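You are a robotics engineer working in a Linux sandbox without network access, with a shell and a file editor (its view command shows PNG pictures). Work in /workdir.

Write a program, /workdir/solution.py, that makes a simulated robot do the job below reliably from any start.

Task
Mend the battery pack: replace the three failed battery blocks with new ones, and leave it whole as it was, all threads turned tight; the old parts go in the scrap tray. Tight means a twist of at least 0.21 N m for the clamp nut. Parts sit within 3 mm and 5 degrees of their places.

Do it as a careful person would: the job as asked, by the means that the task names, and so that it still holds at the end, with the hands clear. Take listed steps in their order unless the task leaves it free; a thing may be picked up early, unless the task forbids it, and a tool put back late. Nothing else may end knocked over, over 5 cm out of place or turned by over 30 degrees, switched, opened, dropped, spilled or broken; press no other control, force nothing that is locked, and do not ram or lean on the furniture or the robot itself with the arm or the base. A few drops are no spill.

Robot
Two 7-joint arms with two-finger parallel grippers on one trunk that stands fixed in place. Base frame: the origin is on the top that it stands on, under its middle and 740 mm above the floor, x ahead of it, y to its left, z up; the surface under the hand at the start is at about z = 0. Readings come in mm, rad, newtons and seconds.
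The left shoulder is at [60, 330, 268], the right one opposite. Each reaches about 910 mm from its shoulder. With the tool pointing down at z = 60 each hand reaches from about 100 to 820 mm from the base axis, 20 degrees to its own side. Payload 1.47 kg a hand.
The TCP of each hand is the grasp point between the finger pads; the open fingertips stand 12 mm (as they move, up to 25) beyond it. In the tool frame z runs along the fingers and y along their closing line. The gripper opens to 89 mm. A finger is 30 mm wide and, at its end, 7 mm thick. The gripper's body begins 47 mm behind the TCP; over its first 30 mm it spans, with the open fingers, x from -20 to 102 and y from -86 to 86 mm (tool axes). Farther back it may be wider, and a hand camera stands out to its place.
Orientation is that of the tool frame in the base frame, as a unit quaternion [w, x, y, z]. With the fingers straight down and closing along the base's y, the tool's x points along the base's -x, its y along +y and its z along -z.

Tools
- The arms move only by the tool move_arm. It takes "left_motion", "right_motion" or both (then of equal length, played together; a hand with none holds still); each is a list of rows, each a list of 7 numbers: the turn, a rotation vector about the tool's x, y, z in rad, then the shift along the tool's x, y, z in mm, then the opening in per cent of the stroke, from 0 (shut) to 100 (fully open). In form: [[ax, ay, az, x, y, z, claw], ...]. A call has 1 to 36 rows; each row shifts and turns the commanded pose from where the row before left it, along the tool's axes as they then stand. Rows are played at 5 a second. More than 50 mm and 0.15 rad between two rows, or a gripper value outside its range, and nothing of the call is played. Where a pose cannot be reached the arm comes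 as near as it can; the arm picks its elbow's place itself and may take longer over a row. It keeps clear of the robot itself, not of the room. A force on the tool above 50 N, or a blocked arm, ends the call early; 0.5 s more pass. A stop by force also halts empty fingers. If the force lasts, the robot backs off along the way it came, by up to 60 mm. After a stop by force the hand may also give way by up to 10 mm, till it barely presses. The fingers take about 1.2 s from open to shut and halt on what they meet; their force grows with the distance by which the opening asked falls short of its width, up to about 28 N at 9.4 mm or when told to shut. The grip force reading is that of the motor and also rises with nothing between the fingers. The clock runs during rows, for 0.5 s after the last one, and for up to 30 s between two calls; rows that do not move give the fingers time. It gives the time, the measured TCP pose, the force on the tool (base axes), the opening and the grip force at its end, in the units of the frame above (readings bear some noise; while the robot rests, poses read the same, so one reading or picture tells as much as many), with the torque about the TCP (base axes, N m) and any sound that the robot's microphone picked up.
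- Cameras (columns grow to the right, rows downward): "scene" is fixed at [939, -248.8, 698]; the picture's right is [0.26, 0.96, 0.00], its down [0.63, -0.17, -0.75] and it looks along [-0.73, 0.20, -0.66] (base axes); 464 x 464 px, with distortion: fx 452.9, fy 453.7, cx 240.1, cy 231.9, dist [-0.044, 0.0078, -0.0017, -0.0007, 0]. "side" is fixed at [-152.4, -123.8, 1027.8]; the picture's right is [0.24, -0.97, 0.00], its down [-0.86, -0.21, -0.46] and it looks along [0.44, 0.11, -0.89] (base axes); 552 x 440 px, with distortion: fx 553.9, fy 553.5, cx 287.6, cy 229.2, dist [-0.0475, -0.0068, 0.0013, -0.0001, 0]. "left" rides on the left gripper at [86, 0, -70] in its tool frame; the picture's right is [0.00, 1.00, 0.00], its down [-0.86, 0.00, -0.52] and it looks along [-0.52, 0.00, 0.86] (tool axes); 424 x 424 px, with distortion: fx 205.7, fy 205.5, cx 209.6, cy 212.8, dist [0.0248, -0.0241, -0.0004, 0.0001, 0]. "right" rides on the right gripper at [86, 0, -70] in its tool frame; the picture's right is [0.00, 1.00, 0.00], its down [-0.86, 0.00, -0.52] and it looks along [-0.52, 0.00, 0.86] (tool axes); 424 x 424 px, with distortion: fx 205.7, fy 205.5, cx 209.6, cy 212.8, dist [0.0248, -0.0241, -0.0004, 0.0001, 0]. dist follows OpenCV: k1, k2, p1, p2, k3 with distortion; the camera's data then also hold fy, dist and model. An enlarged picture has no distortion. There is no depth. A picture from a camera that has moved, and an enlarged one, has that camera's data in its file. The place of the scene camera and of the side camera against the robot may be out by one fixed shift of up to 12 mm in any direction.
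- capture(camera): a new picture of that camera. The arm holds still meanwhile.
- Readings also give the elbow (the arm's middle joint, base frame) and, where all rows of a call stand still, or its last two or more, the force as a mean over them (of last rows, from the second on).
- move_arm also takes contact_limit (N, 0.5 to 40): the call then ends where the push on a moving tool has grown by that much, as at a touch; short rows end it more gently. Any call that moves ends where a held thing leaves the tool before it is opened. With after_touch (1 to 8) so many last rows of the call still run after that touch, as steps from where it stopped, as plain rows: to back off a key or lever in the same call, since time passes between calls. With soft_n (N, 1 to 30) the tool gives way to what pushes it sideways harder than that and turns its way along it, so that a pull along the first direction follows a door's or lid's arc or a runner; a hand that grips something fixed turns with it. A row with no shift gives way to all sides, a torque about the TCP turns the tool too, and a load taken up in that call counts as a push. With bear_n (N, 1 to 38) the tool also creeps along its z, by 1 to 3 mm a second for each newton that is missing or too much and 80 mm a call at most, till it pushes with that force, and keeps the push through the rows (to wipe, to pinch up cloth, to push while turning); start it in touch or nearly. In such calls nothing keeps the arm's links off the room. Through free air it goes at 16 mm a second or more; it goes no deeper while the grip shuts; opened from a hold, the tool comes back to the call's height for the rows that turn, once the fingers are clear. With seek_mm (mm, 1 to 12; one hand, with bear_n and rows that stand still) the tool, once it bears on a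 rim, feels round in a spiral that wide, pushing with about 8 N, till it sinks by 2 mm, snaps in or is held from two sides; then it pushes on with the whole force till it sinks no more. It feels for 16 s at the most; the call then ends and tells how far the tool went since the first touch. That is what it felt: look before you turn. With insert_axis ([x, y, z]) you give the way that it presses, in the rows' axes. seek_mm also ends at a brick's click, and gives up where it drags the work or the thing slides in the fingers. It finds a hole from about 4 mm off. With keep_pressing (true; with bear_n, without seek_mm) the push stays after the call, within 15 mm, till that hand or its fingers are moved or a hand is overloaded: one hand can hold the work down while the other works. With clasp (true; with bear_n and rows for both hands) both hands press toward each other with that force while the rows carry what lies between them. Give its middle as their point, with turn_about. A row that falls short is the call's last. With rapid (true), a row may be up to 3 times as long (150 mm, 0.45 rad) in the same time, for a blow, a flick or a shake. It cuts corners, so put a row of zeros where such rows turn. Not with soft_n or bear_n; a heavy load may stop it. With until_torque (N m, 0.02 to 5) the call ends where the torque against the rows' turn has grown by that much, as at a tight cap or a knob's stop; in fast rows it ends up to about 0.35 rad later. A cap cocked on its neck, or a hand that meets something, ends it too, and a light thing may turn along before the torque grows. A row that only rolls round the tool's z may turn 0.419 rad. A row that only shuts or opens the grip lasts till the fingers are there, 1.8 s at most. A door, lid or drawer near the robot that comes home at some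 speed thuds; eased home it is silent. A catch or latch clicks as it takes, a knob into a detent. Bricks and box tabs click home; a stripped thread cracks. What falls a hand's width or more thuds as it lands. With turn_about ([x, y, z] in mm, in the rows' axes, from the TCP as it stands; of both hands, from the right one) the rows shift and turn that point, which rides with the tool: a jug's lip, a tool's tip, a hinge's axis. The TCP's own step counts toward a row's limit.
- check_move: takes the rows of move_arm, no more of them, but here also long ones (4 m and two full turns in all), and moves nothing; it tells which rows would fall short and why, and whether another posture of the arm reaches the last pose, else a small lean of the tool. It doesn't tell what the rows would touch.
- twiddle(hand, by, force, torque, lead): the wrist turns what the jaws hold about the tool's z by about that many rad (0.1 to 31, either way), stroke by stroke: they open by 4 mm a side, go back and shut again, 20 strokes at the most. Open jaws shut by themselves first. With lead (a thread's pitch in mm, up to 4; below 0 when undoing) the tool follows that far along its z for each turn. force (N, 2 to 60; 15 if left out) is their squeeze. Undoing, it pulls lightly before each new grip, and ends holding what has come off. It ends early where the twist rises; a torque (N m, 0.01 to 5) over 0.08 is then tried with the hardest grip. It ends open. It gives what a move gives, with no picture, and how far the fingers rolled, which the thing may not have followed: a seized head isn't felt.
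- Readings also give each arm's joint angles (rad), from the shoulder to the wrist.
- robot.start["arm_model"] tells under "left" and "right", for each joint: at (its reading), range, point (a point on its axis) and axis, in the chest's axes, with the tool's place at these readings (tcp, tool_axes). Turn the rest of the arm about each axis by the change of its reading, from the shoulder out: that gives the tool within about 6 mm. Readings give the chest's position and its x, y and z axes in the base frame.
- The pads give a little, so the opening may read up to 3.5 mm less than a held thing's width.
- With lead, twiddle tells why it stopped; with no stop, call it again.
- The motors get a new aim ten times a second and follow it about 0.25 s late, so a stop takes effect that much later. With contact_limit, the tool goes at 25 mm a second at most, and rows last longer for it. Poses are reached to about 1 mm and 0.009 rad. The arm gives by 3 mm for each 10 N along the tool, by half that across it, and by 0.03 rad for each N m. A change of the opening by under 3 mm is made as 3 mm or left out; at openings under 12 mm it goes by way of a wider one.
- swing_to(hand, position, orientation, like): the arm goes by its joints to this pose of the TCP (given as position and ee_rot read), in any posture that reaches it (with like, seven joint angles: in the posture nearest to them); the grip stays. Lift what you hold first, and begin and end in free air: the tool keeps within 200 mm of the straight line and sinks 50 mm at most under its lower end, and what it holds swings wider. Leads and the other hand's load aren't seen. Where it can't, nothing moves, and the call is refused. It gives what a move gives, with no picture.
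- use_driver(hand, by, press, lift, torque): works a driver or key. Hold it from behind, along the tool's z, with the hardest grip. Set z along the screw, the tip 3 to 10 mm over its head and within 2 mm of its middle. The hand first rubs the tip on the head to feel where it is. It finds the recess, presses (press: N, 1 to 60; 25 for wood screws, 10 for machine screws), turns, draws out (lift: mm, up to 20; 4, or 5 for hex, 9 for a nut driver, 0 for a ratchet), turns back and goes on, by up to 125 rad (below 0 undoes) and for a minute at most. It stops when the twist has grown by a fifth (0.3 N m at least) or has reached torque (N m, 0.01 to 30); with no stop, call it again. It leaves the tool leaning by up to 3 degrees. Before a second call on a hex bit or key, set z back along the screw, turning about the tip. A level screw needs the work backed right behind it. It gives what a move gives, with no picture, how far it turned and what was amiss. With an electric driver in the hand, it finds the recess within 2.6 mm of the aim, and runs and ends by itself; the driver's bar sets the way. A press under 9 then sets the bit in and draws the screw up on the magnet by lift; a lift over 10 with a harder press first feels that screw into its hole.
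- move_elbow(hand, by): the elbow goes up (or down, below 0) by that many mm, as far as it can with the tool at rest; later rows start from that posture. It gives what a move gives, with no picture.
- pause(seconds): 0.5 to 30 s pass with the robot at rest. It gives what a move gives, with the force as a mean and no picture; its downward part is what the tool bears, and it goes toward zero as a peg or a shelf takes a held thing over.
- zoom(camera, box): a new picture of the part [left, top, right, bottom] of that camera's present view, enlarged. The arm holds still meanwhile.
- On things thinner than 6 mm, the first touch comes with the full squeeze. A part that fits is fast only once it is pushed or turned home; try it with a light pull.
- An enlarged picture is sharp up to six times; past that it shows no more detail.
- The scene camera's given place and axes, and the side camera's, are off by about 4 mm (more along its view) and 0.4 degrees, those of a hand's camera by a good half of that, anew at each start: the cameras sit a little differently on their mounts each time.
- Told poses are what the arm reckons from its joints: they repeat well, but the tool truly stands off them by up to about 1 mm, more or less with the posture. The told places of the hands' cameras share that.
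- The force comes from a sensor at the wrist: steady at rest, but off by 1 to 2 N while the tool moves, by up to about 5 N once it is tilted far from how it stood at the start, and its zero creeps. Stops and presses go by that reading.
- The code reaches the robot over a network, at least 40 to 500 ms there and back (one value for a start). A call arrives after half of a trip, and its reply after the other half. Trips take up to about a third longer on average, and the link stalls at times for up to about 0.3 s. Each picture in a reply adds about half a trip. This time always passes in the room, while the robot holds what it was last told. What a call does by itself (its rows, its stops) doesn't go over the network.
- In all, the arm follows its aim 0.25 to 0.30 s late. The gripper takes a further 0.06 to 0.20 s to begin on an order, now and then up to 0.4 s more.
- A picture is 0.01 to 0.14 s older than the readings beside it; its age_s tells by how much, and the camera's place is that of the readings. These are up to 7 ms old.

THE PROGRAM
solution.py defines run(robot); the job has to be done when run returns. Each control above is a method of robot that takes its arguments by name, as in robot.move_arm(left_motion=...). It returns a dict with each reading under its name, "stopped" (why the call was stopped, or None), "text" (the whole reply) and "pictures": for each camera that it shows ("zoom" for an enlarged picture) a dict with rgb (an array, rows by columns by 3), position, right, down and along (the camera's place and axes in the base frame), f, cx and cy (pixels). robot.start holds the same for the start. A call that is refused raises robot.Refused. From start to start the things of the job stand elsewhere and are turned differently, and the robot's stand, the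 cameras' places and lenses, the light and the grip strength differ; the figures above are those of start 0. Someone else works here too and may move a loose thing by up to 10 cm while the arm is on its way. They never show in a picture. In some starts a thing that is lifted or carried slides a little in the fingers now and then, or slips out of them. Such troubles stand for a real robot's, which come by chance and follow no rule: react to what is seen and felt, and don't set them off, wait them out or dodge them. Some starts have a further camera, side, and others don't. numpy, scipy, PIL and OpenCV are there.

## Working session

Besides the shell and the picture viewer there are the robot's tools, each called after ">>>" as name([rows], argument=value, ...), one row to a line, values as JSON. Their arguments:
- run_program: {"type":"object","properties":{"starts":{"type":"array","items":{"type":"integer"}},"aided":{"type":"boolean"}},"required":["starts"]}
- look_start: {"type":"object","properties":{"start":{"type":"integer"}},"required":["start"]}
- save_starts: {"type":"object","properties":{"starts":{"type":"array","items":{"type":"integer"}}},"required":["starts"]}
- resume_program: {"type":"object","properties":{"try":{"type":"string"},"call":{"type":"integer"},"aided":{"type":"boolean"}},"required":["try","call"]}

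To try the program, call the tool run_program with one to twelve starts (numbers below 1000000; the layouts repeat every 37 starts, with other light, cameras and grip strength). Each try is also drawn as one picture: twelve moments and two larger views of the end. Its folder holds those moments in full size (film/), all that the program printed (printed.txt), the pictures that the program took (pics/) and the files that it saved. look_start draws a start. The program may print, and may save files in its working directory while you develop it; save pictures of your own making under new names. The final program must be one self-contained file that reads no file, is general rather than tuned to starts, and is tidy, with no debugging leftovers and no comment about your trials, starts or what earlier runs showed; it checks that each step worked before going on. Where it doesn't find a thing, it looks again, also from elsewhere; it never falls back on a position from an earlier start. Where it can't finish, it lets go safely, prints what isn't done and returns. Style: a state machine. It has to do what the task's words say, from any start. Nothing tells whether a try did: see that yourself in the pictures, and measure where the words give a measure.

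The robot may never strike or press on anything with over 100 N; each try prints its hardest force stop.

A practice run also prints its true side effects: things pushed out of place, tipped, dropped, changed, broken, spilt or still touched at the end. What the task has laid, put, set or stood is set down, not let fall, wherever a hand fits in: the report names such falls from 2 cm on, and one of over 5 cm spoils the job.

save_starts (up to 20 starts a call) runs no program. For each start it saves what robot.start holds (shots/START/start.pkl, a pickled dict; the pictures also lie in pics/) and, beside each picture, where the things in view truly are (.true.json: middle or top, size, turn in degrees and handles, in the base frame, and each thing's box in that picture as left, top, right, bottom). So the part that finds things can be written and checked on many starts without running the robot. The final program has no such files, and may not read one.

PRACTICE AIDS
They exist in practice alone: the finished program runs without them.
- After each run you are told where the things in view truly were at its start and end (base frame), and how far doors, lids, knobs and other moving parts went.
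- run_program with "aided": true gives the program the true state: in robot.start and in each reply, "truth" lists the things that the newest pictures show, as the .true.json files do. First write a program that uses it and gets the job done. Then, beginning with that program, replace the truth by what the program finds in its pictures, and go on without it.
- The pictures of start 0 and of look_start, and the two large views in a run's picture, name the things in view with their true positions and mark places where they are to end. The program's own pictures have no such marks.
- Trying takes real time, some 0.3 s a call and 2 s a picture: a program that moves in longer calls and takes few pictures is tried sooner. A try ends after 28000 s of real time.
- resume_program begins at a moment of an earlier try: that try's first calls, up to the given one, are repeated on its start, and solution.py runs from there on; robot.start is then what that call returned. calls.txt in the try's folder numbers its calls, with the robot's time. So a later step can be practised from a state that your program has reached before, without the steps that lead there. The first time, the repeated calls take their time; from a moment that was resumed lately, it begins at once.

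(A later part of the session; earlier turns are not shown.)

View /workdir/runs/021_start1/film.png

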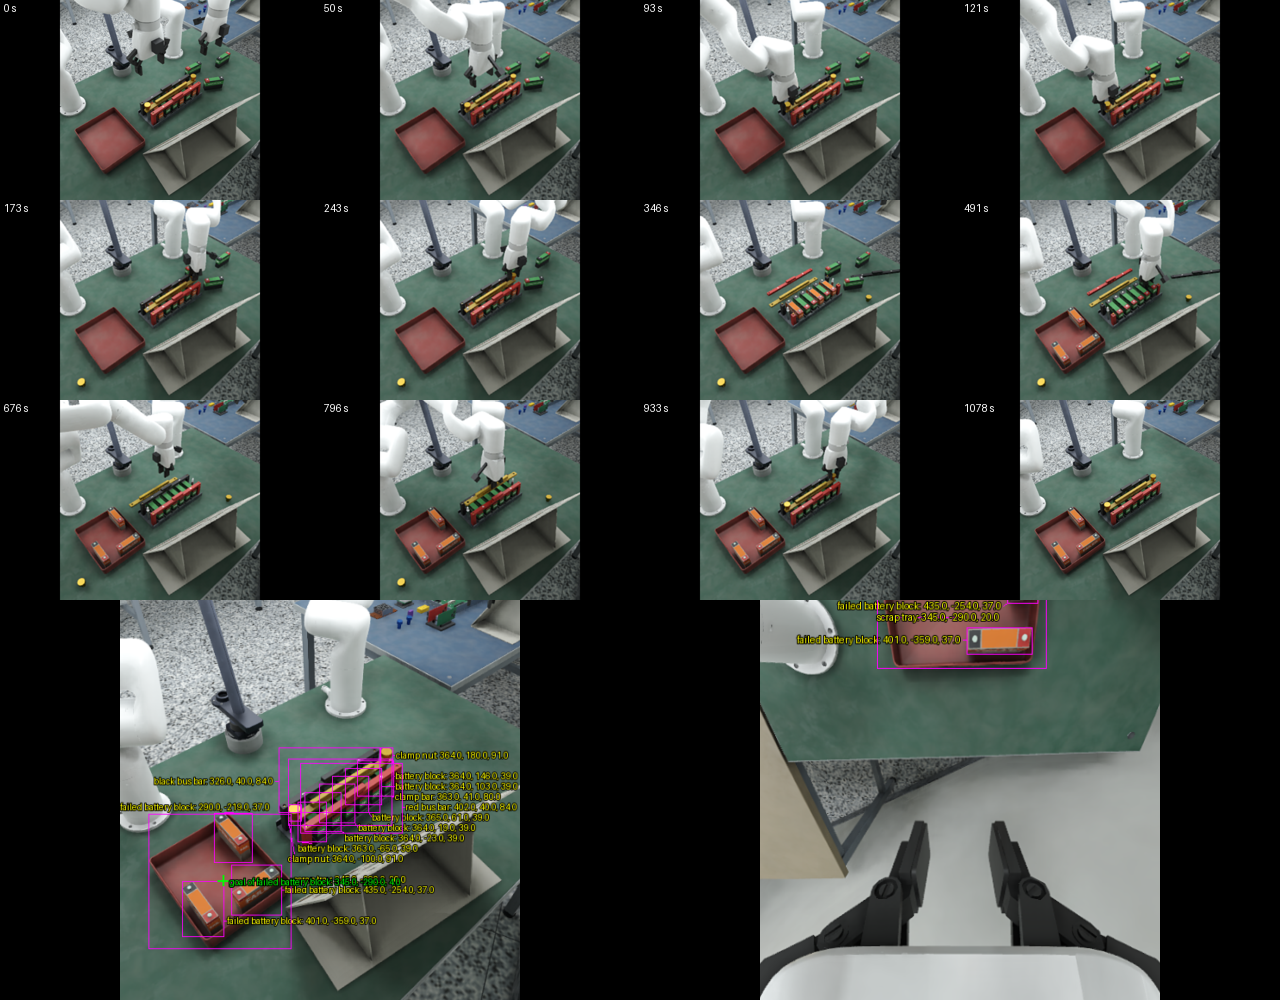

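```bash
cd /workdir && awk '/=== fit_block new block call 248/,/=== recover  call 276/' runs/021_start1/log.txt | cut -c1-200; echo; awk '/=== fit_bar red bus bar call 338/,/=== recover  call 406/' runs/021_start1/log.txt | cut -c1-260
```

```text
=== fit_block new block call 248 t 473
   GRIP left new block table cost0 width25.0 open45 steps0 tool[417.5  280.    61.5   57.18] lean0 wind65
250 476.1 l travel/fly n10  p[417.5, 279.6, 103.3] y57.2 j-69 F[-0.1  0.  -0.1] T-0.01 w44.5
   FIT close_in/sight v41 NEW_BLOCK q0.98 d[-3.02  0.69  0.    0.    0.    3.33] err[0.71 0.16 0.  ] dyaw-0.5 tilt0 
252 477.1 l advance/fly n1  p[419.8, 282.3, 103.1] y60.4 j-67 F[ 0.  -0.1  0. ] T-0.01 w44.5
253 479.4 l advance/feel n6 [4] p[419.5, 282.1, 61.0] y60.4 j-65 F[0.1 0.  0.1] T-0.01 w44.5
   FIT close_in/sight v42 NEW_BLOCK q0.98 d[-0.52 -0.07  0.    0.    0.    0.03] err[0.91 0.65 0.  ] dyaw-0.5 tilt0 
255 480.9 l squeeze/set_fingers n1  p[419.4, 282.2, 61.1] y60.4 j-65 F[-0.2  0.1  0.2] T-0.01 w25.2
256 483.2 l rise/fly n8  p[420.5, 282.1, 150.5] y60.4 j-69 F[-0.1  0.1 -3.8] T-0.01 w24.8
257 487.4 l travel/fly n17  p[366.9, 145.3, 151.3] y179.5 j50 F[-0.3  0.3 -3.7] T-0.01 w24.8
258 491.0 l advance/feel n12 [4] p[365.9, 145.8, 84.1] y179.5 j44 F[-0.6  0.3 -2.9] T0.0 w24.8 stopped in row 10 (left hand): touch
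259 492.1 l advance/feel n3 [9] p[366.0, 145.3, 84.1] y179.5 j44 F[-1.8  0.3 -1.6] T0.04 w24.8 stopped in row 2 (left hand): touch
260 493.9 l rise/fly n6  p[366.5, 145.3, 156.5] y179.5 j50 F[-0.2  0.1 -3.5] T-0.01 w24.8
261 495.0 l travel/fly n2  p[367.8, 145.2, 150.8] y179.5 j49 F[-0.2  0.2 -3.6] T-0.01 w24.8
262 498.8 l advance/feel n12 [4] p[368.6, 145.2, 84.1] y179.5 j43 F[-0.1  0.3 -3.6] T-0.01 w24.8 stopped in row 11 (left hand): touch
263 499.8 l advance/feel n3 [9] p[368.9, 144.8, 83.0] y179.5 j43 F[-0.1  0.1 -3.6] T-0.01 w24.8 stopped in row 2 (left hand): touch
264 501.7 l rise/fly n6  p[368.3, 146.1, 156.4] y179.5 j49 F[-0.2  0.  -3.7] T-0.01 w24.8
265 502.8 l travel/fly n2  p[365.6, 145.1, 151.4] y179.5 j49 F[ 0.  -0.1 -3.4] T0.0 w24.8
266 506.5 l advance/feel n12 [4] p[365.4, 145.3, 85.3] y179.5 j44 F[-0.3  0.  -3.7] T0.01 w24.8 stopped in row 11 (left hand): touch
267 507.6 l advance/feel n3 [9] p[365.7, 144.9, 81.6] y179.5 j43 F[-0.1  0.2 -3.2] T0.0 w24.8 stopped in row 2 (left hand): touch
268 509.5 l rise/fly n6  p[365.6, 145.5, 153.9] y179.5 j49 F[-0.1  0.2 -3.9] T-0.01 w24.8
269 510.6 l travel/fly n2  p[366.4, 145.9, 151.2] y179.5 j49 F[ 0.   0.2 -3.8] T-0.01 w24.8
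270 514.1 l advance/feel n12 [4] p[366.8, 145.9, 88.2] y179.5 j44 F[ 0.4 -0.4 -3. ] T0.02 w24.8 stopped in row 10 (left hand): touch
271 515.5 l advance/feel n4 [9] p[366.8, 145.8, 79.9] y179.9 j43 F[ 0.  -2.2 -4.4] T0.09 w24.8 stopped in row 3 (left hand): touch
272 516.3 l advance/fly n1  p[367.0, 145.1, 79.7] y179.5 j43 F[-0.4 -0.6 -3.8] T0.04 w24.8
273 517.3 l advance/feel n3 [4] p[366.8, 145.3, 79.1] y179.5 j43 F[-0.4 -0.7 -3.5] T0.04 w24.8 stopped in row 2 (left hand): touch
274 518.7 l let_go/set_fingers n1  p[366.8, 145.4, 79.0] y179.5 j43 F[-0.3  0.1 -0.8] T-0.01 w28.4
275 520.1 l rise/fly n4  p[366.7, 144.8, 121.4] y179.5 j47 F[-0.1  0.3 -0.4] T-0.01 w28.4
   FIT fit_block/sight v43 NEW_BLOCK q0.08 d[ 1.35  0.93 -0.   -0.    0.    1.24] err[ 1.73  1.1  -9.  ] dyaw0.8 tilt11 
   FIT fit_block/sight v43 NEW_BLOCK q0.31 d[-3.4  -1.57  0.   -0.   -0.   -0.  ] err[-14.49  -0.84  -9.  ] dyaw-0.7 tilt11 
   LIKE fit_block/sight v[43] NEW_BLOCK at[366.38 145.18  39.  ] tilt0 match0.48 gain0.35 err[ 0.38  0.18 -9.  ] dyaw-0.5 tilt11
!!! TROUBLE fit_block the new block does not stand right in the pack
=== recover  call 276 t 520

=== fit_bar red bus bar call 338 t 596
339 600.0 l travel/fly n16  p[329.7, 500.6, 380.0] y-116.7 j83 F[ 0.2 -0.1  0.2] T-0.01 w28.4
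   GRIP right red bus bar table cost0 width16.0 open36 steps0 tool[175.05  65.27  28.5  -90.12] lean0 wind164
341 606.6 r travel/fly n25  p[175.1, 124.0, 107.5] y-90.2 j-3 F[0.5 0.2 0. ] T0.0 w35.6
   FIT close_in/sight v63 RED_BAR q0.72 d[ 0.25  0.19 -0.    0.   -0.    0.04] err[-0.14  0.51 -0.  ] dyaw-0.1 tilt0 
343 608.8 r travel/fly n3  p[174.4, 66.7, 106.9] y-90.2 j-16 F[0.2 0.1 0.2] T-0.01 w35.6
344 609.6 r advance/fly n1  p[174.5, 66.7, 106.9] y-90.2 j-16 F[0.1 0.3 0.3] T-0.01 w35.6
345 612.1 r advance/feel n6 [4] p[173.9, 66.1, 60.7] y-90.0 j-5 F[0.2 0.  0.2] T-0.01 w35.6
   FIT close_in/sight v64 RED_BAR q0.87 d[-0.01 -0.01 -0.67 -0.   -0.    0.06] err[-0.13  0.5  -0.67] dyaw-0.0 tilt0 
347 614.2 r advance/feel n4 [4] p[174.2, 66.1, 28.9] y-90.2 j2 F[0.2 0.2 0.5] T0.0 w35.6
   FIT close_in/sight v65 RED_BAR q0.49 d[-0.08  0.16  0.26 -0.   -0.    0.01] err[-0.29  0.43  0.26] dyaw-0.0 tilt0 
349 616.2 r squeeze/set_fingers n1  p[173.9, 66.1, 29.0] y-90.0 j2 F[0.2 0.1 0.6] T-0.01 w16.0
350 618.4 r rise/fly n8  p[174.4, 65.8, 125.0] y-90.2 j-19 F[ 0.2  0.2 -0.6] T0.0 w16.0
351 620.5 r travel/fly n7  p[402.5, 43.1, 137.3] y-89.4 j-32 F[ 0.2  0.3 -0.6] T-0.01 w16.0
352 621.3 r advance/fly n1  p[402.1, 42.9, 137.4] y-89.5 j-32 F[ 0.2 -0.1 -0.7] T-0.01 w16.0
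353 623.4 r advance/feel n6 [4] p[402.9, 41.9, 109.3] y-89.6 j-30 F[-0.2 -1.6 -0.1] T-0.06 w16.0 stopped in row 6 (right hand): touch
354 625.3 r snaps/bear n6 [24] p[402.8, 41.9, 109.1] y-89.6 j-30 F[ -6.4 -10.8  19.8] T-0.09 w16.0
355 627.1 r snaps/bear n6 [30] p[402.9, 41.9, 108.9] y-89.7 j-30 F[ -9.1 -14.2  28.2] T-0.11 w16.0
356 629.0 r snaps/bear n6 [36] p[402.7, 43.0, 97.7] y-89.7 j-29 F[ -8.7 -12.4  27.8] T-0.16 w16.0 heard: snap
357 630.6 r let_go/set_fingers n1  p[402.5, 42.6, 97.7] y-89.7 j-29 F[ 0.1 -0.5  0.6] T0.0 w36.4
358 631.8 r rise/fly n3  p[402.3, 42.3, 111.8] y-89.2 j-31 F[ 0.4 -0.1  0. ] T-0.01 w36.4
=== fit_bar black bus bar call 358 t 632
359 636.9 r travel/fly n21  p[327.3, -501.3, 378.8] y-168.9 j-44 F[0.4 0.  0. ] T-0.02 w36.4
   GRIP left black bus bar table cost0 width16.0 open36 steps0 tool[ 439.47  465.81   28.5  -120.55] lean0 wind220
361 639.8 l travel/fly n11  p[469.0, 516.4, 106.3] y-120.7 j83 F[-0.1  0.  -0.1] T-0.01 w35.6
   FIT close_in/sight v66 BLACK_BAR q0.52 d[-0.09 -0.39 -0.   -0.    0.   -0.08] err[-0.24  0.53 -0.  ] dyaw-0.6 tilt0 
363 641.0 l travel/fly n2  p[438.8, 465.1, 106.6] y-120.8 j89 F[-0.1  0.3 -0.5] T-0.01 w35.6
364 641.8 l advance/fly n1  p[439.2, 465.3, 106.5] y-120.8 j89 F[-0.1  0.4 -0.5] T-0.01 w35.6
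365 644.3 l advance/feel n6 [4] p[439.5, 465.2, 60.6] y-120.8 j90 F[ 0.   0.3 -0.1] T0.0 w35.6
   FIT close_in/sight v67 BLACK_BAR q0.84 d[ 0.01  0.25 -0.73  0.   -0.    0.2 ] err[-0.45  0.66 -0.73] dyaw-0.4 tilt0 
367 645.2 l advance/fly n1  p[439.4, 465.3, 60.5] y-120.3 j91 F[-0.2  0.6  0.2] T0.0 w35.6
368 647.3 l advance/feel n4 [4] p[439.1, 465.6, 28.5] y-120.3 j92 F[-0.5  0.6 -0.5] T-0.01 w35.6
   FIT close_in/sight v68 BLACK_BAR q0.85 d[ 0.02 -0.55 -0.87  0.   -0.    0.09] err[ 0.03  0.4  -0.87] dyaw-0.3 tilt0 
370 648.8 l squeeze/set_fingers n1  p[439.3, 465.9, 28.3] y-120.3 j92 F[-0.1  0.2 -0.2] T-0.01 w16.0
371 651.1 l rise/fly n8  p[438.8, 465.3, 124.4] y-120.3 j89 F[-0.1  0.3 -1.1] T-0.01 w16.0
372 655.0 l travel/fly n12  p[326.3, 41.1, 135.3] y-90.0 j167 F[ 0.   0.2 -1.5] T0.0 w16.0
373 657.3 l advance/feel n6 [4] p[326.4, 41.1, 101.6] y-89.8 j161 F[ 0.1 -0.3 -1.3] T0.01 w16.0 stopped in row 6 (left hand): touch
374 659.1 l snaps/bear n6 [24] p[327.0, 40.3, 101.2] y-90.0 j160 F[-6.   7.9 20.7] T0.04 w16.0
375 660.9 l snaps/bear n6 [30] p[326.4, 40.5, 100.2] y-90.0 j160 F[-9.  11.3 28.2] T0.04 w16.0 heard: snap
376 663.6 l let_go/set_fingers n1  p[325.6, 39.7, 100.2] y-90.0 j160 F[ 0.1  0.2 -0.2] T-0.01 w36.4
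377 664.8 l rise/fly n3  p[326.6, 40.7, 120.8] y-89.5 j158 F[-0.1  0.1 -0.2] T-0.01 w36.4
=== fit_bar clamp bar call 377 t 665
378 669.9 l travel/fly n18  p[331.1, 498.1, 380.6] y-28.0 j157 F[ 0.1  0.2 -0.4] T-0.01 w36.4
   GRIP right clamp bar table cost0 width12.0 open32 steps0 tool[244.34  34.87  35.   -90.03] lean0 wind153
380 675.8 r travel/fly n22  p[244.6, 97.7, 106.2] y-90.1 j-5 F[0.1 0.  0.2] T0.0 w32.4
   FIT close_in/sight v69 CLAMP_BAR q0.87 d[ 0.1   0.04 -0.    0.   -0.    0.03] err[-0.71  0.97 -0.  ] dyaw0.0 tilt0 
382 678.3 r travel/fly n3  p[244.0, 36.1, 107.3] y-89.6 j-31 F[0.  0.2 0.1] T-0.01 w32.4
383 679.1 r advance/fly n1  p[244.0, 36.0, 107.2] y-90.2 j-30 F[-0.1  0.1  0.2] T0.0 w32.4
384 681.3 r advance/feel n6 [4] p[244.0, 35.4, 66.6] y-89.9 j-11 F[0.3 0.1 0.2] T0.01 w32.4
   FIT close_in/sight v70 CLAMP_BAR q0.88 d[ 0.   -0.   -0.34 -0.   -0.   -0.05] err[-0.7   0.97 -0.34] dyaw-0.0 tilt0 
386 683.4 r advance/feel n4 [4] p[244.2, 35.3, 34.5] y-89.9 j-4 F[-0.1  0.5  0.6] T0.0 w32.4
   FIT close_in/sight v71 CLAMP_BAR q0.82 d[ 0.   -0.29 -0.53  0.   -0.    0.01] err[-0.42  0.97 -0.53] dyaw-0.0 tilt0 
388 685.0 r squeeze/set_fingers n1  p[244.2, 35.3, 34.6] y-89.9 j-4 F[-0.1  0.3  0.5] T-0.01 w12.1
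389 687.2 r rise/fly n8  p[243.7, 35.0, 124.0] y-89.9 j-38 F[ 0.   0.1 -0.9] T0.0 w12.1
390 688.9 r travel/fly n5  p[363.6, 41.2, 143.5] y-89.2 j-25 F[-0.5  0.2 -0.8] T-0.01 w12.1
391 690.9 r advance/feel n6 [4] p[364.2, 42.2, 119.9] y-89.2 j-23 F[ 0.2  0.2 -0.9] T-0.01 w12.1 stopped in row 5 (right hand): touch
392 692.0 r advance/feel n3 [9] p[364.1, 41.4, 117.2] y-89.3 j-23 F[ 0.1  0.2 -1. ] T0.0 w12.1 stopped in row 2 (right hand): touch
393 693.3 r rise/fly n3  p[363.3, 41.5, 148.1] y-89.3 j-26 F[-0.1  0.3 -0.8] T-0.01 w12.1
394 694.3 r travel/fly n2  p[363.9, 42.9, 144.8] y-89.2 j-25 F[ 0.5  0.1 -0.9] T0.01 w12.1
395 696.4 r advance/feel n6 [4] p[363.8, 41.9, 116.8] y-89.2 j-23 F[ 0.1  0.5 -0.9] T0.01 w12.1 stopped in row 5 (right hand): touch
396 697.5 r advance/feel n3 [9] p[363.9, 41.9, 116.7] y-89.2 j-23 F[-0.1 -0.5 -0.7] T-0.02 w12.1 stopped in row 2 (right hand): touch
397 698.7 r rise/fly n3  p[363.3, 42.7, 146.0] y-89.2 j-26 F[-0.2  0.6 -0.9] T0.0 w12.1
398 699.8 r travel/fly n2  p[363.6, 39.7, 144.6] y-89.3 j-26 F[-0.1  0.2 -0.8] T0.0 w12.1
399 702.0 r advance/feel n6 [4] p[363.9, 40.5, 114.9] y-89.3 j-23 F[ 0.2  0.1 -1.1] T0.0 w12.1 stopped in row 5 (right hand): touch
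400 703.2 r let_go/set_fingers n1  p[363.8, 40.5, 114.9] y-89.2 j-23 F[ 0.2 -0.1 -0.2] T0.0 w23.2
401 704.2 r rise/fly n2  p[363.3, 39.6, 132.6] y-89.3 j-25 F[0.  0.3 0.1] T0.0 w23.2
402 705.7 r probe/set_fingers n1  p[363.4, 39.8, 132.3] y-89.5 j-25 F[0.1 0.3 0. ] T0.0 w0.0
403 706.7 r travel/fly n2  p[363.7, 40.5, 134.4] y-89.5 j-25 F[0.2 0.3 0.3] T0.0 w0.0
404 708.0 r advance/feel n3 [4] p[364.5, 41.0, 126.8] y-89.5 j-24 F[0.1 0.6 0.9] T0.0 w0.0 stopped in row 3 (right hand): touch
405 709.1 r advance/feel n2 [9] p[365.6, 40.7, 126.7] y-89.5 j-24 F[ 0.  -0.1  1.9] T0.0 w0.0 stopped in row 2 (right hand): touch
406 710.0 r rise/fly n1  p[364.0, 39.8, 131.7] y-89.5 j-25 F[0.4 0.2 0.2] T0.01 w0.0
   PROBE 9.7
!!! TROUBLE fit_bar the clamp bar does not lie flat
=== recover  call 406 t 710
```

```bash
cd /workdir && awk '/=== fit_bar clamp bar call 456/,/XXX/' runs/021_start1/log.txt | cut -c1-220
```

```text
=== fit_bar clamp bar call 456 t 768
457 772.9 l travel/fly n15  p[329.3, 500.3, 379.6] y-27.9 j158 F[-0.1  0.5 -0.2] T-0.01 w88.7
   GRIP right clamp bar astray cost0 width12.0 open18 steps0 tool[358.4   39.11 112.46 -89.98] lean9 wind141
459 777.8 r travel/fly n20  p[353.9, 39.5, 142.0] y-90.0 j-52 F[-0.2  0.3  0.4] T0.0 w18.0
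   LIKE close_in/sight v[88] CLAMP_BAR at[361.72  40.19  89.73] tilt9 match0.99 gain0.99 err[-0.28  1.19  0.73] dyaw-1.0 tilt10
461 778.9 r advance/feel n1 [4] p[354.2, 39.1, 143.8] y-90.0 j-52 F[-0.1  0.1  0.5] T0.0 w18.0
   LIKE close_in/sight v[89] CLAMP_BAR at[361.72  40.19  89.73] tilt9 match0.99 gain0.99 err[-0.28  1.19  0.73] dyaw-1.0 tilt10
463 781.1 r advance/feel n4 [4] p[358.6, 39.1, 112.0] y-90.0 j-56 F[ 0.2 -0.1  0.3] T0.01 w18.0
   LIKE close_in/sight v[90] CLAMP_BAR at[361.72  40.19  89.73] tilt9 match0.98 gain0.97 err[-0.28  1.19  0.73] dyaw-1.0 tilt10
465 782.8 r squeeze/set_fingers n1  p[358.5, 39.1, 112.1] y-90.0 j-56 F[0.  0.  0.5] T0.0 w12.1
466 785.1 r pick/feel n6 [18] p[352.9, 39.2, 154.2] y-90.0 j-51 F[ 0.1  0.1 -0.2] T0.0 w12.1
467 790.7 r travel/fly n24  p[363.6, 40.1, 144.1] y90.3 j100 F[-0.2 -0.1 -0.7] T0.01 w12.1
468 792.5 r advance/feel n6 [4] p[364.2, 40.2, 123.3] y90.3 j99 F[ 0.3  0.  -0.8] T0.0 w12.1 stopped in row 4 (right hand): touch
469 793.7 r advance/feel n4 [9] p[365.2, 39.5, 121.8] y90.5 j99 F[-0.4 -2.9  2.1] T0.04 w12.1 stopped in row 2 (right hand): touch
470 794.8 r rise/fly n2  p[363.6, 40.5, 145.4] y90.5 j100 F[ 0.  -0.1 -0.9] T0.01 w12.1
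471 795.8 r travel/fly n2  p[363.8, 42.0, 144.4] y90.4 j100 F[ 0.   0.1 -0.6] T0.0 w12.1
472 797.8 r advance/feel n6 [4] p[365.1, 42.2, 121.7] y90.6 j99 F[-0.2  0.2  0.8] T0.01 w12.1 stopped in row 5 (right hand): touch
473 798.9 r advance/feel n4 [9] p[363.9, 43.0, 121.8] y90.2 j100 F[-0.7  0.3  0.8] T-0.02 w12.1 stopped in row 2 (right hand): touch
474 799.9 r rise/fly n2  p[363.6, 42.1, 146.0] y90.2 j101 F[ 0.   0.3 -0.9] T0.0 w12.1
475 801.0 r travel/fly n2  p[363.5, 39.5, 144.7] y90.2 j101 F[-0.4  0.2 -0.8] T0.0 w12.1
476 803.6 r advance/feel n6 [4] p[364.5, 39.6, 104.4] y90.2 j99 F[-0.5  0.1  0.5] T0.01 w12.1 stopped in row 6 (right hand): touch
477 804.6 r let_go/set_fingers n1  p[364.5, 39.7, 104.4] y90.2 j99 F[-0.2  0.   0.4] T0.01 w23.2
478 805.7 r rise/fly n2  p[363.5, 39.4, 128.6] y90.2 j100 F[0.1 0.2 0.6] T0.0 w23.2
479 806.9 r probe/set_fingers n1  p[363.5, 39.2, 128.5] y90.2 j100 F[-0.   0.2  0.5] T0.0 w0.0
480 807.9 r travel/fly n2  p[364.9, 39.3, 129.4] y90.2 j100 F[0.1 0.  0.4] T0.0 w0.0
481 809.5 r advance/feel n3 [4] p[365.1, 39.7, 116.2] y90.2 j100 F[-0.5 -0.3  1.1] T0.01 w0.0 stopped in row 3 (right hand): touch
482 810.6 r rise/fly n2  p[365.0, 39.5, 133.8] y90.2 j100 F[-0.3  0.4  0.2] T0.0 w0.0
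   PROBE -0.8
=== start_nut clamp nut call 482 t 811
   GRIP right clamp nut table cost0 width27.5 open47.5 steps0 tool[ 443.85 -468.59   38.     30.32] lean0 wind310
484 814.4 r travel/fly n14  p[443.9, -469.3, 104.6] y30.3 j91 F[0.  0.3 0.5] T0.01 w47.2
   FIT close_in/sight v91 NUT q0.86 d[ 0.25  0.74  0.   -0.   -0.    0.3 ] err[-0.91  1.25  0.  ] dyaw0.0 tilt0 
486 815.3 r advance/fly n1  p[442.9, -468.1, 104.7] y30.3 j91 F[-0.2 -0.1  0.4] T0.01 w47.2
487 817.3 r advance/feel n5 [4] p[443.0, -469.0, 70.7] y30.9 j89 F[-0.2  0.2  0.3] T0.01 w47.2
   FIT close_in/sight v92 NUT q0.81 d[-0.36  0.41  0.   -0.   -0.    0.25] err[-1.08  0.74  0.  ] dyaw0.0 tilt0 
489 818.2 r advance/fly n1  p[442.8, -469.0, 70.7] y30.9 j89 F[-0.2  0.4  0.6] T0.01 w47.2
490 820.2 r advance/feel n5 [4] p[443.0, -469.0, 38.2] y30.9 j86 F[-0.2  0.4  0.6] T0.01 w47.2
   FIT close_in/sight v93 NUT q0.71 d[ 0.19 -0.76 -0.    0.    0.    0.72] err[-0.52  1.29 -0.  ] dyaw0.0 tilt0 
492 821.7 r squeeze/set_fingers n1  p[442.9, -469.1, 38.4] y30.9 j86 F[-0.2  0.1  0.7] T0.01 w27.2
493 824.0 r rise/fly n8  p[442.6, -469.2, 133.9] y30.9 j93 F[-0.1  0.3 -0.8] T0.0 w27.2
494 831.9 r travel/fly n36  p[376.8, -161.8, 151.8] y-53.0 j-115 F[ 0.1  0.  -0.4] T0.0 w27.2
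495 833.9 r travel/fly n7  p[363.6, -100.1, 151.5] y2.2 j-156 F[ 0.   0.  -0.1] T0.0 w27.2
496 836.0 r advance/feel n5 [4] p[363.4, -100.0, 122.0] y2.1 j-153 F[ 2.6  1.2 -4.5] T0.0 w27.2 stopped in row 5 (right hand): touch
497 839.4 r caught/spin n14  p[363.4, -101.2, 121.3] y64.0 j111 F[-0.6 -3.3 -0.7] T0.02 w27.2
498 840.6 r on_thread/feel n4 [5] p[363.4, -101.2, 121.2] y64.1 j111 F[ 0.4 -1.3  0.5] T-0.04 w27.2 stopped in row 3 (right hand): touch
499 841.4 r caught/on_thread n1  p[363.4, -101.2, 121.2] y64.2 j111 F[ 0.2 -0.2  0.6] T-0.04 w27.2
500 842.7 r let_go/set_fingers n1  p[363.9, -100.5, 120.2] y63.8 j111 F[-0.  -0.   0.6] T-0.01 w47.2
501 845.7 r stroke/spin n12  p[364.3, -99.2, 120.2] y-39.4 j-113 F[0.1 0.3 0.4] T0.0 w47.2
502 847.3 r squeeze/set_fingers n1  p[363.8, -99.9, 120.0] y-39.6 j-113 F[-0.9 -0.8  0.7] T0.0 w28.1
503 850.1 r stroke/spin n11 [0.15] p[364.0, -100.5, 119.1] y62.0 j113 F[-2.7 -2.2  2.8] T0.03 w28.1
504 851.7 r stroke/set_fingers n1  p[364.0, -100.4, 119.1] y61.8 j113 F[-0.2 -0.   0.7] T0.0 w36.4
505 854.6 r stroke/spin n11  p[364.3, -99.2, 119.2] y-39.0 j-114 F[0.  0.3 0.5] T-0.01 w36.4
506 856.0 r squeeze/set_fingers n1  p[363.6, -100.0, 118.9] y-39.4 j-113 F[-0.9 -0.9  0.8] T0.01 w27.2
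507 858.8 r stroke/spin n11 [0.15] p[363.7, -100.3, 117.7] y62.2 j113 F[-3.2 -2.7  3.1] T0.02 w27.2
508 860.2 r stroke/set_fingers n1  p[363.6, -100.3, 117.7] y62.0 j113 F[-0.3 -0.1  0.6] T0.0 w36.7
509 863.0 r stroke/spin n11  p[364.2, -99.2, 118.1] y-39.3 j-113 F[ 0.  -0.1  0.6] T0.0 w36.7
510 864.5 r squeeze/set_fingers n1  p[363.9, -100.0, 118.1] y-39.5 j-113 F[-1.1 -0.8  1. ] T0.01 w27.5
511 867.3 r stroke/spin n11 [0.15] p[363.9, -100.1, 117.0] y62.3 j113 F[-3.3 -2.3  2.8] T0.02 w27.5
512 868.7 r stroke/set_fingers n1  p[363.8, -100.1, 117.0] y62.3 j113 F[-0.6 -0.   0.4] T-0.01 w36.4
513 871.6 r stroke/spin n11  p[364.1, -99.5, 116.6] y-38.9 j-113 F[-0.1  0.3  0.5] T0.0 w36.4
514 872.9 r squeeze/set_fingers n1  p[363.6, -99.9, 117.3] y-38.9 j-113 F[-1.5 -1.   1.8] T0.01 w27.5
515 875.7 r stroke/spin n11 [0.15] p[363.8, -100.3, 116.1] y62.8 j113 F[-2.  -2.7  2.2] T0.02 w27.5
516 877.3 r stroke/set_fingers n1  p[363.7, -100.3, 116.1] y62.6 j113 F[0.  0.  0.4] T-0.01 w36.4
517 880.3 r stroke/spin n11  p[364.0, -99.6, 115.5] y-38.6 j-113 F[-0.3  0.3  0.6] T0.0 w36.4
518 881.7 r squeeze/set_fingers n1  p[363.8, -100.1, 115.8] y-38.6 j-113 F[-0.6 -0.8  1. ] T-0.02 w27.2
519 885.0 r stroke/spin n11 [0.15] p[363.9, -100.4, 114.7] y62.8 j113 F[-1.4 -3.1  1.1] T-0.03 w27.2
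520 887.0 r start_nut/set_fingers n1  p[363.8, -100.3, 114.6] y62.5 j114 F[0.1 0.  0.4] T-0.01 w40.0
521 888.2 r rise/fly n3  p[363.9, -99.6, 144.9] y63.0 j115 F[-0.5  0.1  0.2] T-0.01 w40.0
=== start_nut clamp nut call 521 t 888
522 892.3 r travel/fly n16  p[331.3, -500.8, 379.1] y28.0 j107 F[-0.3 -0.4  0.3] T-0.02 w40.0
   GRIP left clamp nut table cost0 width27.5 open47.5 steps0 tool[529.96 268.94  38.   -60.62] lean0 wind307
524 896.3 l travel/fly n16  p[528.9, 268.1, 92.4] y-60.9 j106 F[-0.1  0.6 -0.2] T0.0 w47.5
   FIT close_in/sight v94 NUT q0.82 d[-0.27  0.68  0.   -0.    0.   -0.52] err[-0.72 -0.32  0.  ] dyaw0.0 tilt0 
526 897.2 l advance/fly n1  p[528.7, 267.6, 92.1] y-61.4 j105 F[0.1 0.5 0. ] T0.0 w47.5
527 898.7 l advance/feel n3 [4] p[528.3, 267.8, 69.7] y-61.3 j103 F[0.4 0.3 0. ] T0.0 w47.5
   FIT close_in/sight v95 NUT q0.84 d[ 0.49 -0.31  0.   -0.    0.   -0.18] err[-0.4   0.17  0.  ] dyaw0.0 tilt0 
529 899.7 l advance/fly n1  p[528.3, 267.6, 69.7] y-61.4 j103 F[ 0.3  0.3 -0.2] T0.0 w47.5
530 901.6 l advance/feel n4 [4] p[528.9, 268.4, 38.0] y-61.3 j100 F[ 0.3  0.7 -0.8] T0.0 w47.5
   FIT close_in/sight v96 NUT q0.70 d[-0.19 -0.27 -0.   -0.    0.   -0.76] err[-0.13 -0.03 -0.  ] dyaw0.0 tilt0 
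532 903.1 l squeeze/set_fingers n1  p[529.2, 268.4, 38.1] y-61.3 j100 F[ 0.2  0.3 -0.4] T-0.01 w27.2
533 905.4 l rise/fly n8  p[529.3, 268.5, 134.3] y-61.3 j110 F[-0.1  0.4 -1.3] T0.0 w27.2
534 907.5 l travel/fly n6  p[363.2, 180.0, 151.2] y-61.3 j166 F[ 0.   0.5 -1.3] T-0.01 w27.2
535 909.7 l advance/feel n5 [4] p[364.2, 179.9, 121.5] y-61.3 j165 F[0.2 0.9 0. ] T0.01 w27.2 stopped in row 5 (left hand): touch
536 913.3 l caught/spin n15  p[363.8, 179.8, 120.4] y-10.9 j-113 F[0.2 3.4 2.3] T-0.01 w27.2
537 914.5 l on_thread/feel n4 [5] p[363.8, 179.9, 120.4] y-10.9 j-113 F[ 0.6  0.7 -0.3] T-0.03 w27.2 stopped in row 3 (left hand): touch
538 915.3 l caught/on_thread n1  p[363.8, 179.8, 120.4] y-10.8 j-113 F[ 1.6  2.6 -0.3] T-0.03 w27.2
539 916.6 l let_go/set_fingers n1  p[363.2, 179.1, 120.2] y-10.8 j-113 F[ 0.6  1.1 -0.3] T0.0 w48.1
540 919.6 l stroke/spin n12  p[363.0, 179.8, 119.3] y-112.7 j120 F[ 0.1 -0.3  0. ] T-0.01 w48.1
541 921.0 l squeeze/set_fingers n1  p[363.8, 179.3, 119.7] y-113.0 j120 F[ 1.6 -0.6 -0.6] T-0.01 w27.5
542 924.2 l stroke/spin n12 [0.15] p[364.8, 179.5, 118.7] y-18.1 j-120 F[ 4.   0.2 -0.1] T0.02 w27.5
543 925.2 l stroke/set_fingers n1  p[363.5, 179.5, 119.1] y-18.2 j-120 F[ 1.   0.5 -0.3] T0.0 w36.4
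544 928.5 l stroke/spin n12  p[363.4, 179.7, 118.7] y-113.0 j120 F[ 0.2  0.4 -0.5] T0.0 w36.4
545 929.9 l squeeze/set_fingers n1  p[364.0, 179.4, 118.9] y-113.0 j120 F[ 0.9  0.  -0.2] T0.0 w28.1
546 932.9 l stroke/spin n12 [0.15] p[364.6, 179.5, 118.1] y-18.4 j-120 F[ 3.   0.8 -0.2] T0.02 w28.1
547 933.9 l stroke/set_fingers n1  p[362.9, 179.4, 117.9] y-18.5 j-120 F[ 0.8  0.5 -0.3] T0.0 w36.4
548 937.0 l stroke/spin n12  p[363.2, 179.5, 117.5] y-112.8 j121 F[-0.2 -0.2 -0.5] T0.0 w36.4
549 938.4 l squeeze/set_fingers n1  p[363.9, 179.3, 117.6] y-112.8 j121 F[ 1.2 -0.2 -0.4] T0.01 w27.5
550 941.5 l stroke/spin n12 [0.15] p[364.4, 179.5, 117.0] y-19.3 j-121 F[2.9 1.6 1.3] T0.02 w27.5
551 942.7 l stroke/set_fingers n1  p[363.3, 179.4, 115.9] y-18.8 j-120 F[ 1.1  0.4 -0.1] T0.0 w36.4
552 945.7 l stroke/spin n12  p[363.2, 179.5, 115.9] y-113.4 j121 F[ 0.2  0.2 -0.5] T-0.02 w36.4
553 947.1 l squeeze/set_fingers n1  p[363.8, 179.5, 116.1] y-113.4 j121 F[ 1.5 -0.4 -0.3] T0.0 w27.5
554 950.2 l stroke/spin n12 [0.15] p[364.6, 179.5, 115.3] y-19.1 j-121 F[ 2.9 -0.1 -0.3] T-0.03 w27.5
555 951.2 l stroke/set_fingers n1  p[363.3, 179.5, 115.5] y-19.2 j-121 F[ 0.7  0.2 -0.4] T-0.01 w36.4
556 954.2 l stroke/spin n12  p[362.7, 179.9, 114.5] y-113.3 j121 F[ 0.2  0.1 -0.4] T-0.01 w36.4
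557 955.5 l squeeze/set_fingers n1  p[364.0, 179.3, 115.7] y-113.5 j121 F[ 1.  -0.8  0. ] T0.0 w27.2
558 958.5 l stroke/spin n12 [0.15] p[364.6, 179.7, 114.7] y-20.0 j-122 F[ 3.3 -1.4  1.7] T-0.04 w27.2
559 959.7 l start_nut/set_fingers n1  p[363.2, 179.6, 113.6] y-20.0 j-121 F[0.8 0.2 0.4] T-0.01 w40.0
560 961.0 l rise/fly n3  p[363.5, 180.1, 144.1] y-20.0 j-122 F[ 0.1  0.1 -0.4] T-0.01 w40.0
=== tighten_nut clamp nut call 560 t 961
   GRIP left clamp nut pack cost0 width27.5 open47.5 steps0 tool[363.87 180.45 115.31  -0.  ] lean0 wind26
562 962.9 l travel/fly n4  p[364.1, 179.9, 138.2] y-0.3 j-103 F[ 0.3  0.3 -0.2] T-0.01 w48.1
   FIT close_in/sight v97 NUT q0.67 d[ 0.12 -0.02  0.    0.   -0.    0.21] err[-0.01  0.43 -0.69] dyaw0.0 tilt0 
564 964.0 l advance/fly n1  p[364.0, 179.8, 138.3] y0.2 j-103 F[ 0.2  0.1 -0.1] T-0.01 w48.1
565 965.5 l advance/feel n3 [4] p[363.4, 180.0, 114.7] y0.2 j-102 F[ 0.1  0.2 -0.4] T-0.01 w48.1
566 968.6 l stroke/spin n11  p[363.2, 179.8, 114.5] y-112.4 j122 F[ 0.3  0.6 -0.4] T0.0 w48.1
567 970.2 l squeeze/set_fingers n1  p[363.7, 179.5, 114.6] y-112.4 j122 F[ 1.6 -0.  -0.3] T0.0 w26.8
568 975.4 l stroke/spin n23 [0.3] p[364.5, 179.7, 113.8] y-20.0 j-122 F[ 4.3  1.1 -0.5] T0.02 w26.8
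569 977.0 l stroke/set_fingers n1  p[364.6, 179.7, 113.7] y-20.2 j-122 F[ 0.2  0.6 -0.4] T-0.01 w36.7
570 980.0 l stroke/spin n12  p[363.8, 179.5, 114.2] y-112.8 j122 F[ 0.7  0.  -0.4] T-0.01 w36.7
571 981.4 l squeeze/set_fingers n1  p[363.8, 179.4, 114.1] y-112.8 j122 F[ 0.7 -0.3 -0.3] T0.01 w27.2
572 986.6 l stroke/spin n23 [0.3] p[364.5, 179.8, 113.5] y-19.8 j-121 F[ 3.6 -0.8 -0.4] T-0.02 w27.2
573 987.9 l stroke/set_fingers n1  p[363.3, 179.7, 114.4] y-19.8 j-121 F[ 1.3  0.3 -1.4] T-0.01 w36.7
574 990.9 l stroke/spin n12  p[363.7, 179.7, 113.7] y-113.4 j122 F[ 0.4  0.4 -0.3] T-0.02 w36.7
575 992.1 l squeeze/set_fingers n1  p[364.1, 179.7, 114.8] y-113.5 j122 F[ 0.9  0.2 -0.3] T0.01 w27.5
576 995.4 l stroke/spin n23 [0.3] p[364.1, 179.9, 114.2] y122.9 j13 F[ 0.2  0.5 -0.4] T-0.13 w27.2 stopped in row 12 (left hand): the torque grew by the amount asked; the commanded pose is now the measured one
577 996.4 l stroke/set_fingers n1  p[364.2, 179.8, 114.2] y123.0 j13 F[ 0.4  0.2 -0.6] T-0.01 w36.0
578 998.3 l stroke/spin n6  p[364.3, 180.0, 114.5] y-105.1 j129 F[ 0.4  0.5 -0.3] T-0.02 w36.0
579 999.5 l squeeze/set_fingers n1  p[364.1, 180.0, 114.4] y-105.1 j129 F[-0.   0.5 -0.1] T0.0 w27.5
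580 1001.4 l stroke/spin n36 [0.3] p[364.1, 179.8, 114.1] y-114.4 j120 F[0.7 0.9 0.1] T-0.14 w26.8 stopped in row 5 (left hand): the torque grew by the amount asked; the commanded pose is now the measured one
581 1002.6 l tighten_nut/set_fingers n1  p[364.1, 179.8, 114.0] y-113.8 j121 F[ 0.5  0.7 -0.2] T-0.02 w40.0
582 1003.8 l rise/fly n3  p[364.0, 179.9, 144.3] y-113.8 j121 F[ 0.5  0.5 -0.4] T-0.01 w40.0
=== tighten_nut clamp nut call 582 t 1004
583 1008.3 l travel/fly n14  p[327.5, 499.8, 380.0] y-55.5 j136 F[ 0.3  0.3 -0.4] T-0.01 w40.0
   GRIP right clamp nut pack cost0 width27.5 open47.5 steps0 tool[364.23 -99.77 115.48  90.  ] lean0 wind307
585 1012.5 r travel/fly n17  p[364.5, -99.9, 138.7] y90.1 j94 F[0.  0.2 0.4] T0.0 w48.1
   FIT close_in/sight v98 NUT q0.67 d[-1.3   0.54 -0.   -0.   -0.    1.13] err[-1.08  0.77 -0.52] dyaw0.0 tilt0 
587 1013.6 r advance/fly n1  p[363.2, -100.2, 138.6] y91.1 j93 F[ 0.  -0.1  0.4] T-0.01 w48.1
588 1015.2 r advance/feel n3 [4] p[362.9, -99.6, 114.8] y91.0 j93 F[-0.2 -0.1  0.5] T-0.01 w48.1
589 1018.0 r stroke/spin n11  p[363.4, -99.6, 114.8] y-30.2 j-120 F[ 0.  -0.1  0.4] T-0.01 w48.1
590 1019.4 r squeeze/set_fingers n1  p[363.4, -99.7, 114.9] y-30.7 j-120 F[-0.4 -0.4  0.8] T-0.03 w27.2
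591 1024.8 r stroke/spin n23 [0.3] p[363.7, -100.6, 113.8] y64.7 j116 F[ 5.4 -1.8  0.9] T0.03 w27.2
592 1026.0 r stroke/set_fingers n1  p[363.6, -99.0, 114.6] y65.0 j116 F[ 0.9 -0.8  0.1] T0.0 w36.0
593 1029.0 r stroke/spin n12  p[363.5, -99.4, 114.7] y-33.9 j-116 F[ 0.  -0.2  0.5] T-0.01 w36.0
594 1030.4 r squeeze/set_fingers n1  p[363.2, -99.5, 115.0] y-34.0 j-116 F[-0.4 -0.7  0.9] T-0.01 w28.1
595 1035.8 r stroke/spin n22 [0.3] p[363.6, -100.4, 114.1] y64.7 j116 F[ 0.9 -3.5  1.1] T0.04 w28.1
596 1036.8 r stroke/set_fingers n1  p[363.4, -99.1, 115.0] y64.6 j117 F[ 0.5 -0.6  0.4] T0.0 w36.4
597 1039.8 r stroke/spin n12  p[363.2, -99.5, 114.4] y-33.4 j-116 F[-0.1 -0.4  0.5] T-0.01 w36.4
598 1041.0 r squeeze/set_fingers n1  p[363.0, -99.5, 114.3] y-33.9 j-116 F[-0.5 -0.4  0.8] T0.06 w27.5
599 1046.0 r stroke/spin n22 [0.3] p[363.7, -99.8, 114.1] y-146.8 j-9 F[1.2 0.5 0.4] T-0.21 w26.8 stopped in row 11 (right hand): the torque grew by the amount asked; the commanded pose is now the measured one
600 1047.0 r stroke/set_fingers n1  p[363.7, -99.8, 114.1] y-146.5 j-9 F[-0.3  0.1  0.3] T0.0 w36.7
601 1048.9 r stroke/spin n6  p[364.4, -100.1, 113.9] y-10.0 j-138 F[-0.2 -0.2  0.4] T-0.01 w36.7
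602 1050.3 r squeeze/set_fingers n1  p[364.5, -100.2, 113.9] y-10.1 j-138 F[-0.1 -0.3  0.7] T0.0 w28.1
603 1051.4 r stroke/spin n36 [0.3] p[364.5, -100.3, 113.9] y-13.9 j-135 F[0.1 0.3 0.6] T-0.24 w28.1 stopped in row 3 (right hand): the torque grew by the amount asked; the commanded pose is now the measured one
604 1052.6 r tighten_nut/set_fingers n1  p[364.5, -100.3, 113.9] y-13.2 j-136 F[-0.1  0.   0.5] T-0.01 w39.6
605 1053.9 r rise/fly n3  p[364.3, -100.1, 143.9] y-13.2 j-138 F[-0.3  0.4  0.7] T-0.01 w39.6
=== tighten_nut clamp nut call 605 t 1054
606 1058.4 r travel/fly n17  p[333.9, -500.6, 381.9] y-91.8 j-121 F[0.  0.  0.6] T-0.01 w39.6
   GRIP left clamp nut pack cost0 width27.5 open47.5 steps0 tool[ 363.99  180.43  112.99 -179.79] lean0 wind206
608 1063.7 l travel/fly n23  p[363.1, 181.3, 135.9] y-179.5 j72 F[ 0.4  0.3 -0.8] T0.0 w48.1
   FIT close_in/sight v99 NUT q0.69 d[ 0.13 -0.37  0.    0.    0.   -0.16] err[ 0.11  0.06 -1.01] dyaw0.0 tilt0 
610 1065.6 l advance/fly n1  p[363.9, 181.4, 136.6] y-179.4 j72 F[ 0.4  0.3 -0.5] T0.0 w48.1
611 1067.2 l advance/feel n3 [4] p[363.6, 180.6, 112.9] y-179.9 j73 F[ 0.5  0.5 -0.6] T0.01 w48.1
612 1068.6 l stroke/spin n4  p[364.1, 181.0, 112.9] y-107.2 j139 F[ 0.5  0.8 -1. ] T0.0 w48.1
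613 1070.0 l squeeze/set_fingers n1  p[364.4, 181.2, 112.7] y-107.4 j139 F[ 2.   0.7 -0.6] T0.04 w27.5
614 1071.0 l stroke/spin n24 [0.3] p[364.2, 180.5, 112.8] y-115.0 j132 F[ 1.4 -1.9 -0.7] T-0.25 w27.2 stopped in row 3 (left hand): the torque grew by the amount asked; the commanded pose is now the measured one
615 1072.2 l tighten_nut/set_fingers n1  p[364.8, 181.1, 112.7] y-114.5 j133 F[ 0.7 -0.2 -0.6] T0.0 w40.0
616 1073.5 l rise/fly n3  p[364.1, 181.8, 142.5] y-114.5 j131 F[ 0.9  0.4 -0.7] T-0.02 w40.0
617 1074.3 l recover/set_fingers n1  p[364.0, 181.5, 142.6] y-114.5 j131 F[ 0.7  0.3 -0.5] T-0.01 w40.0
618 1077.8 l travel/fly n14  p[325.6, 500.9, 379.8] y-56.1 j143 F[ 0.5  0.9 -0.2] T-0.01 w40.0
```

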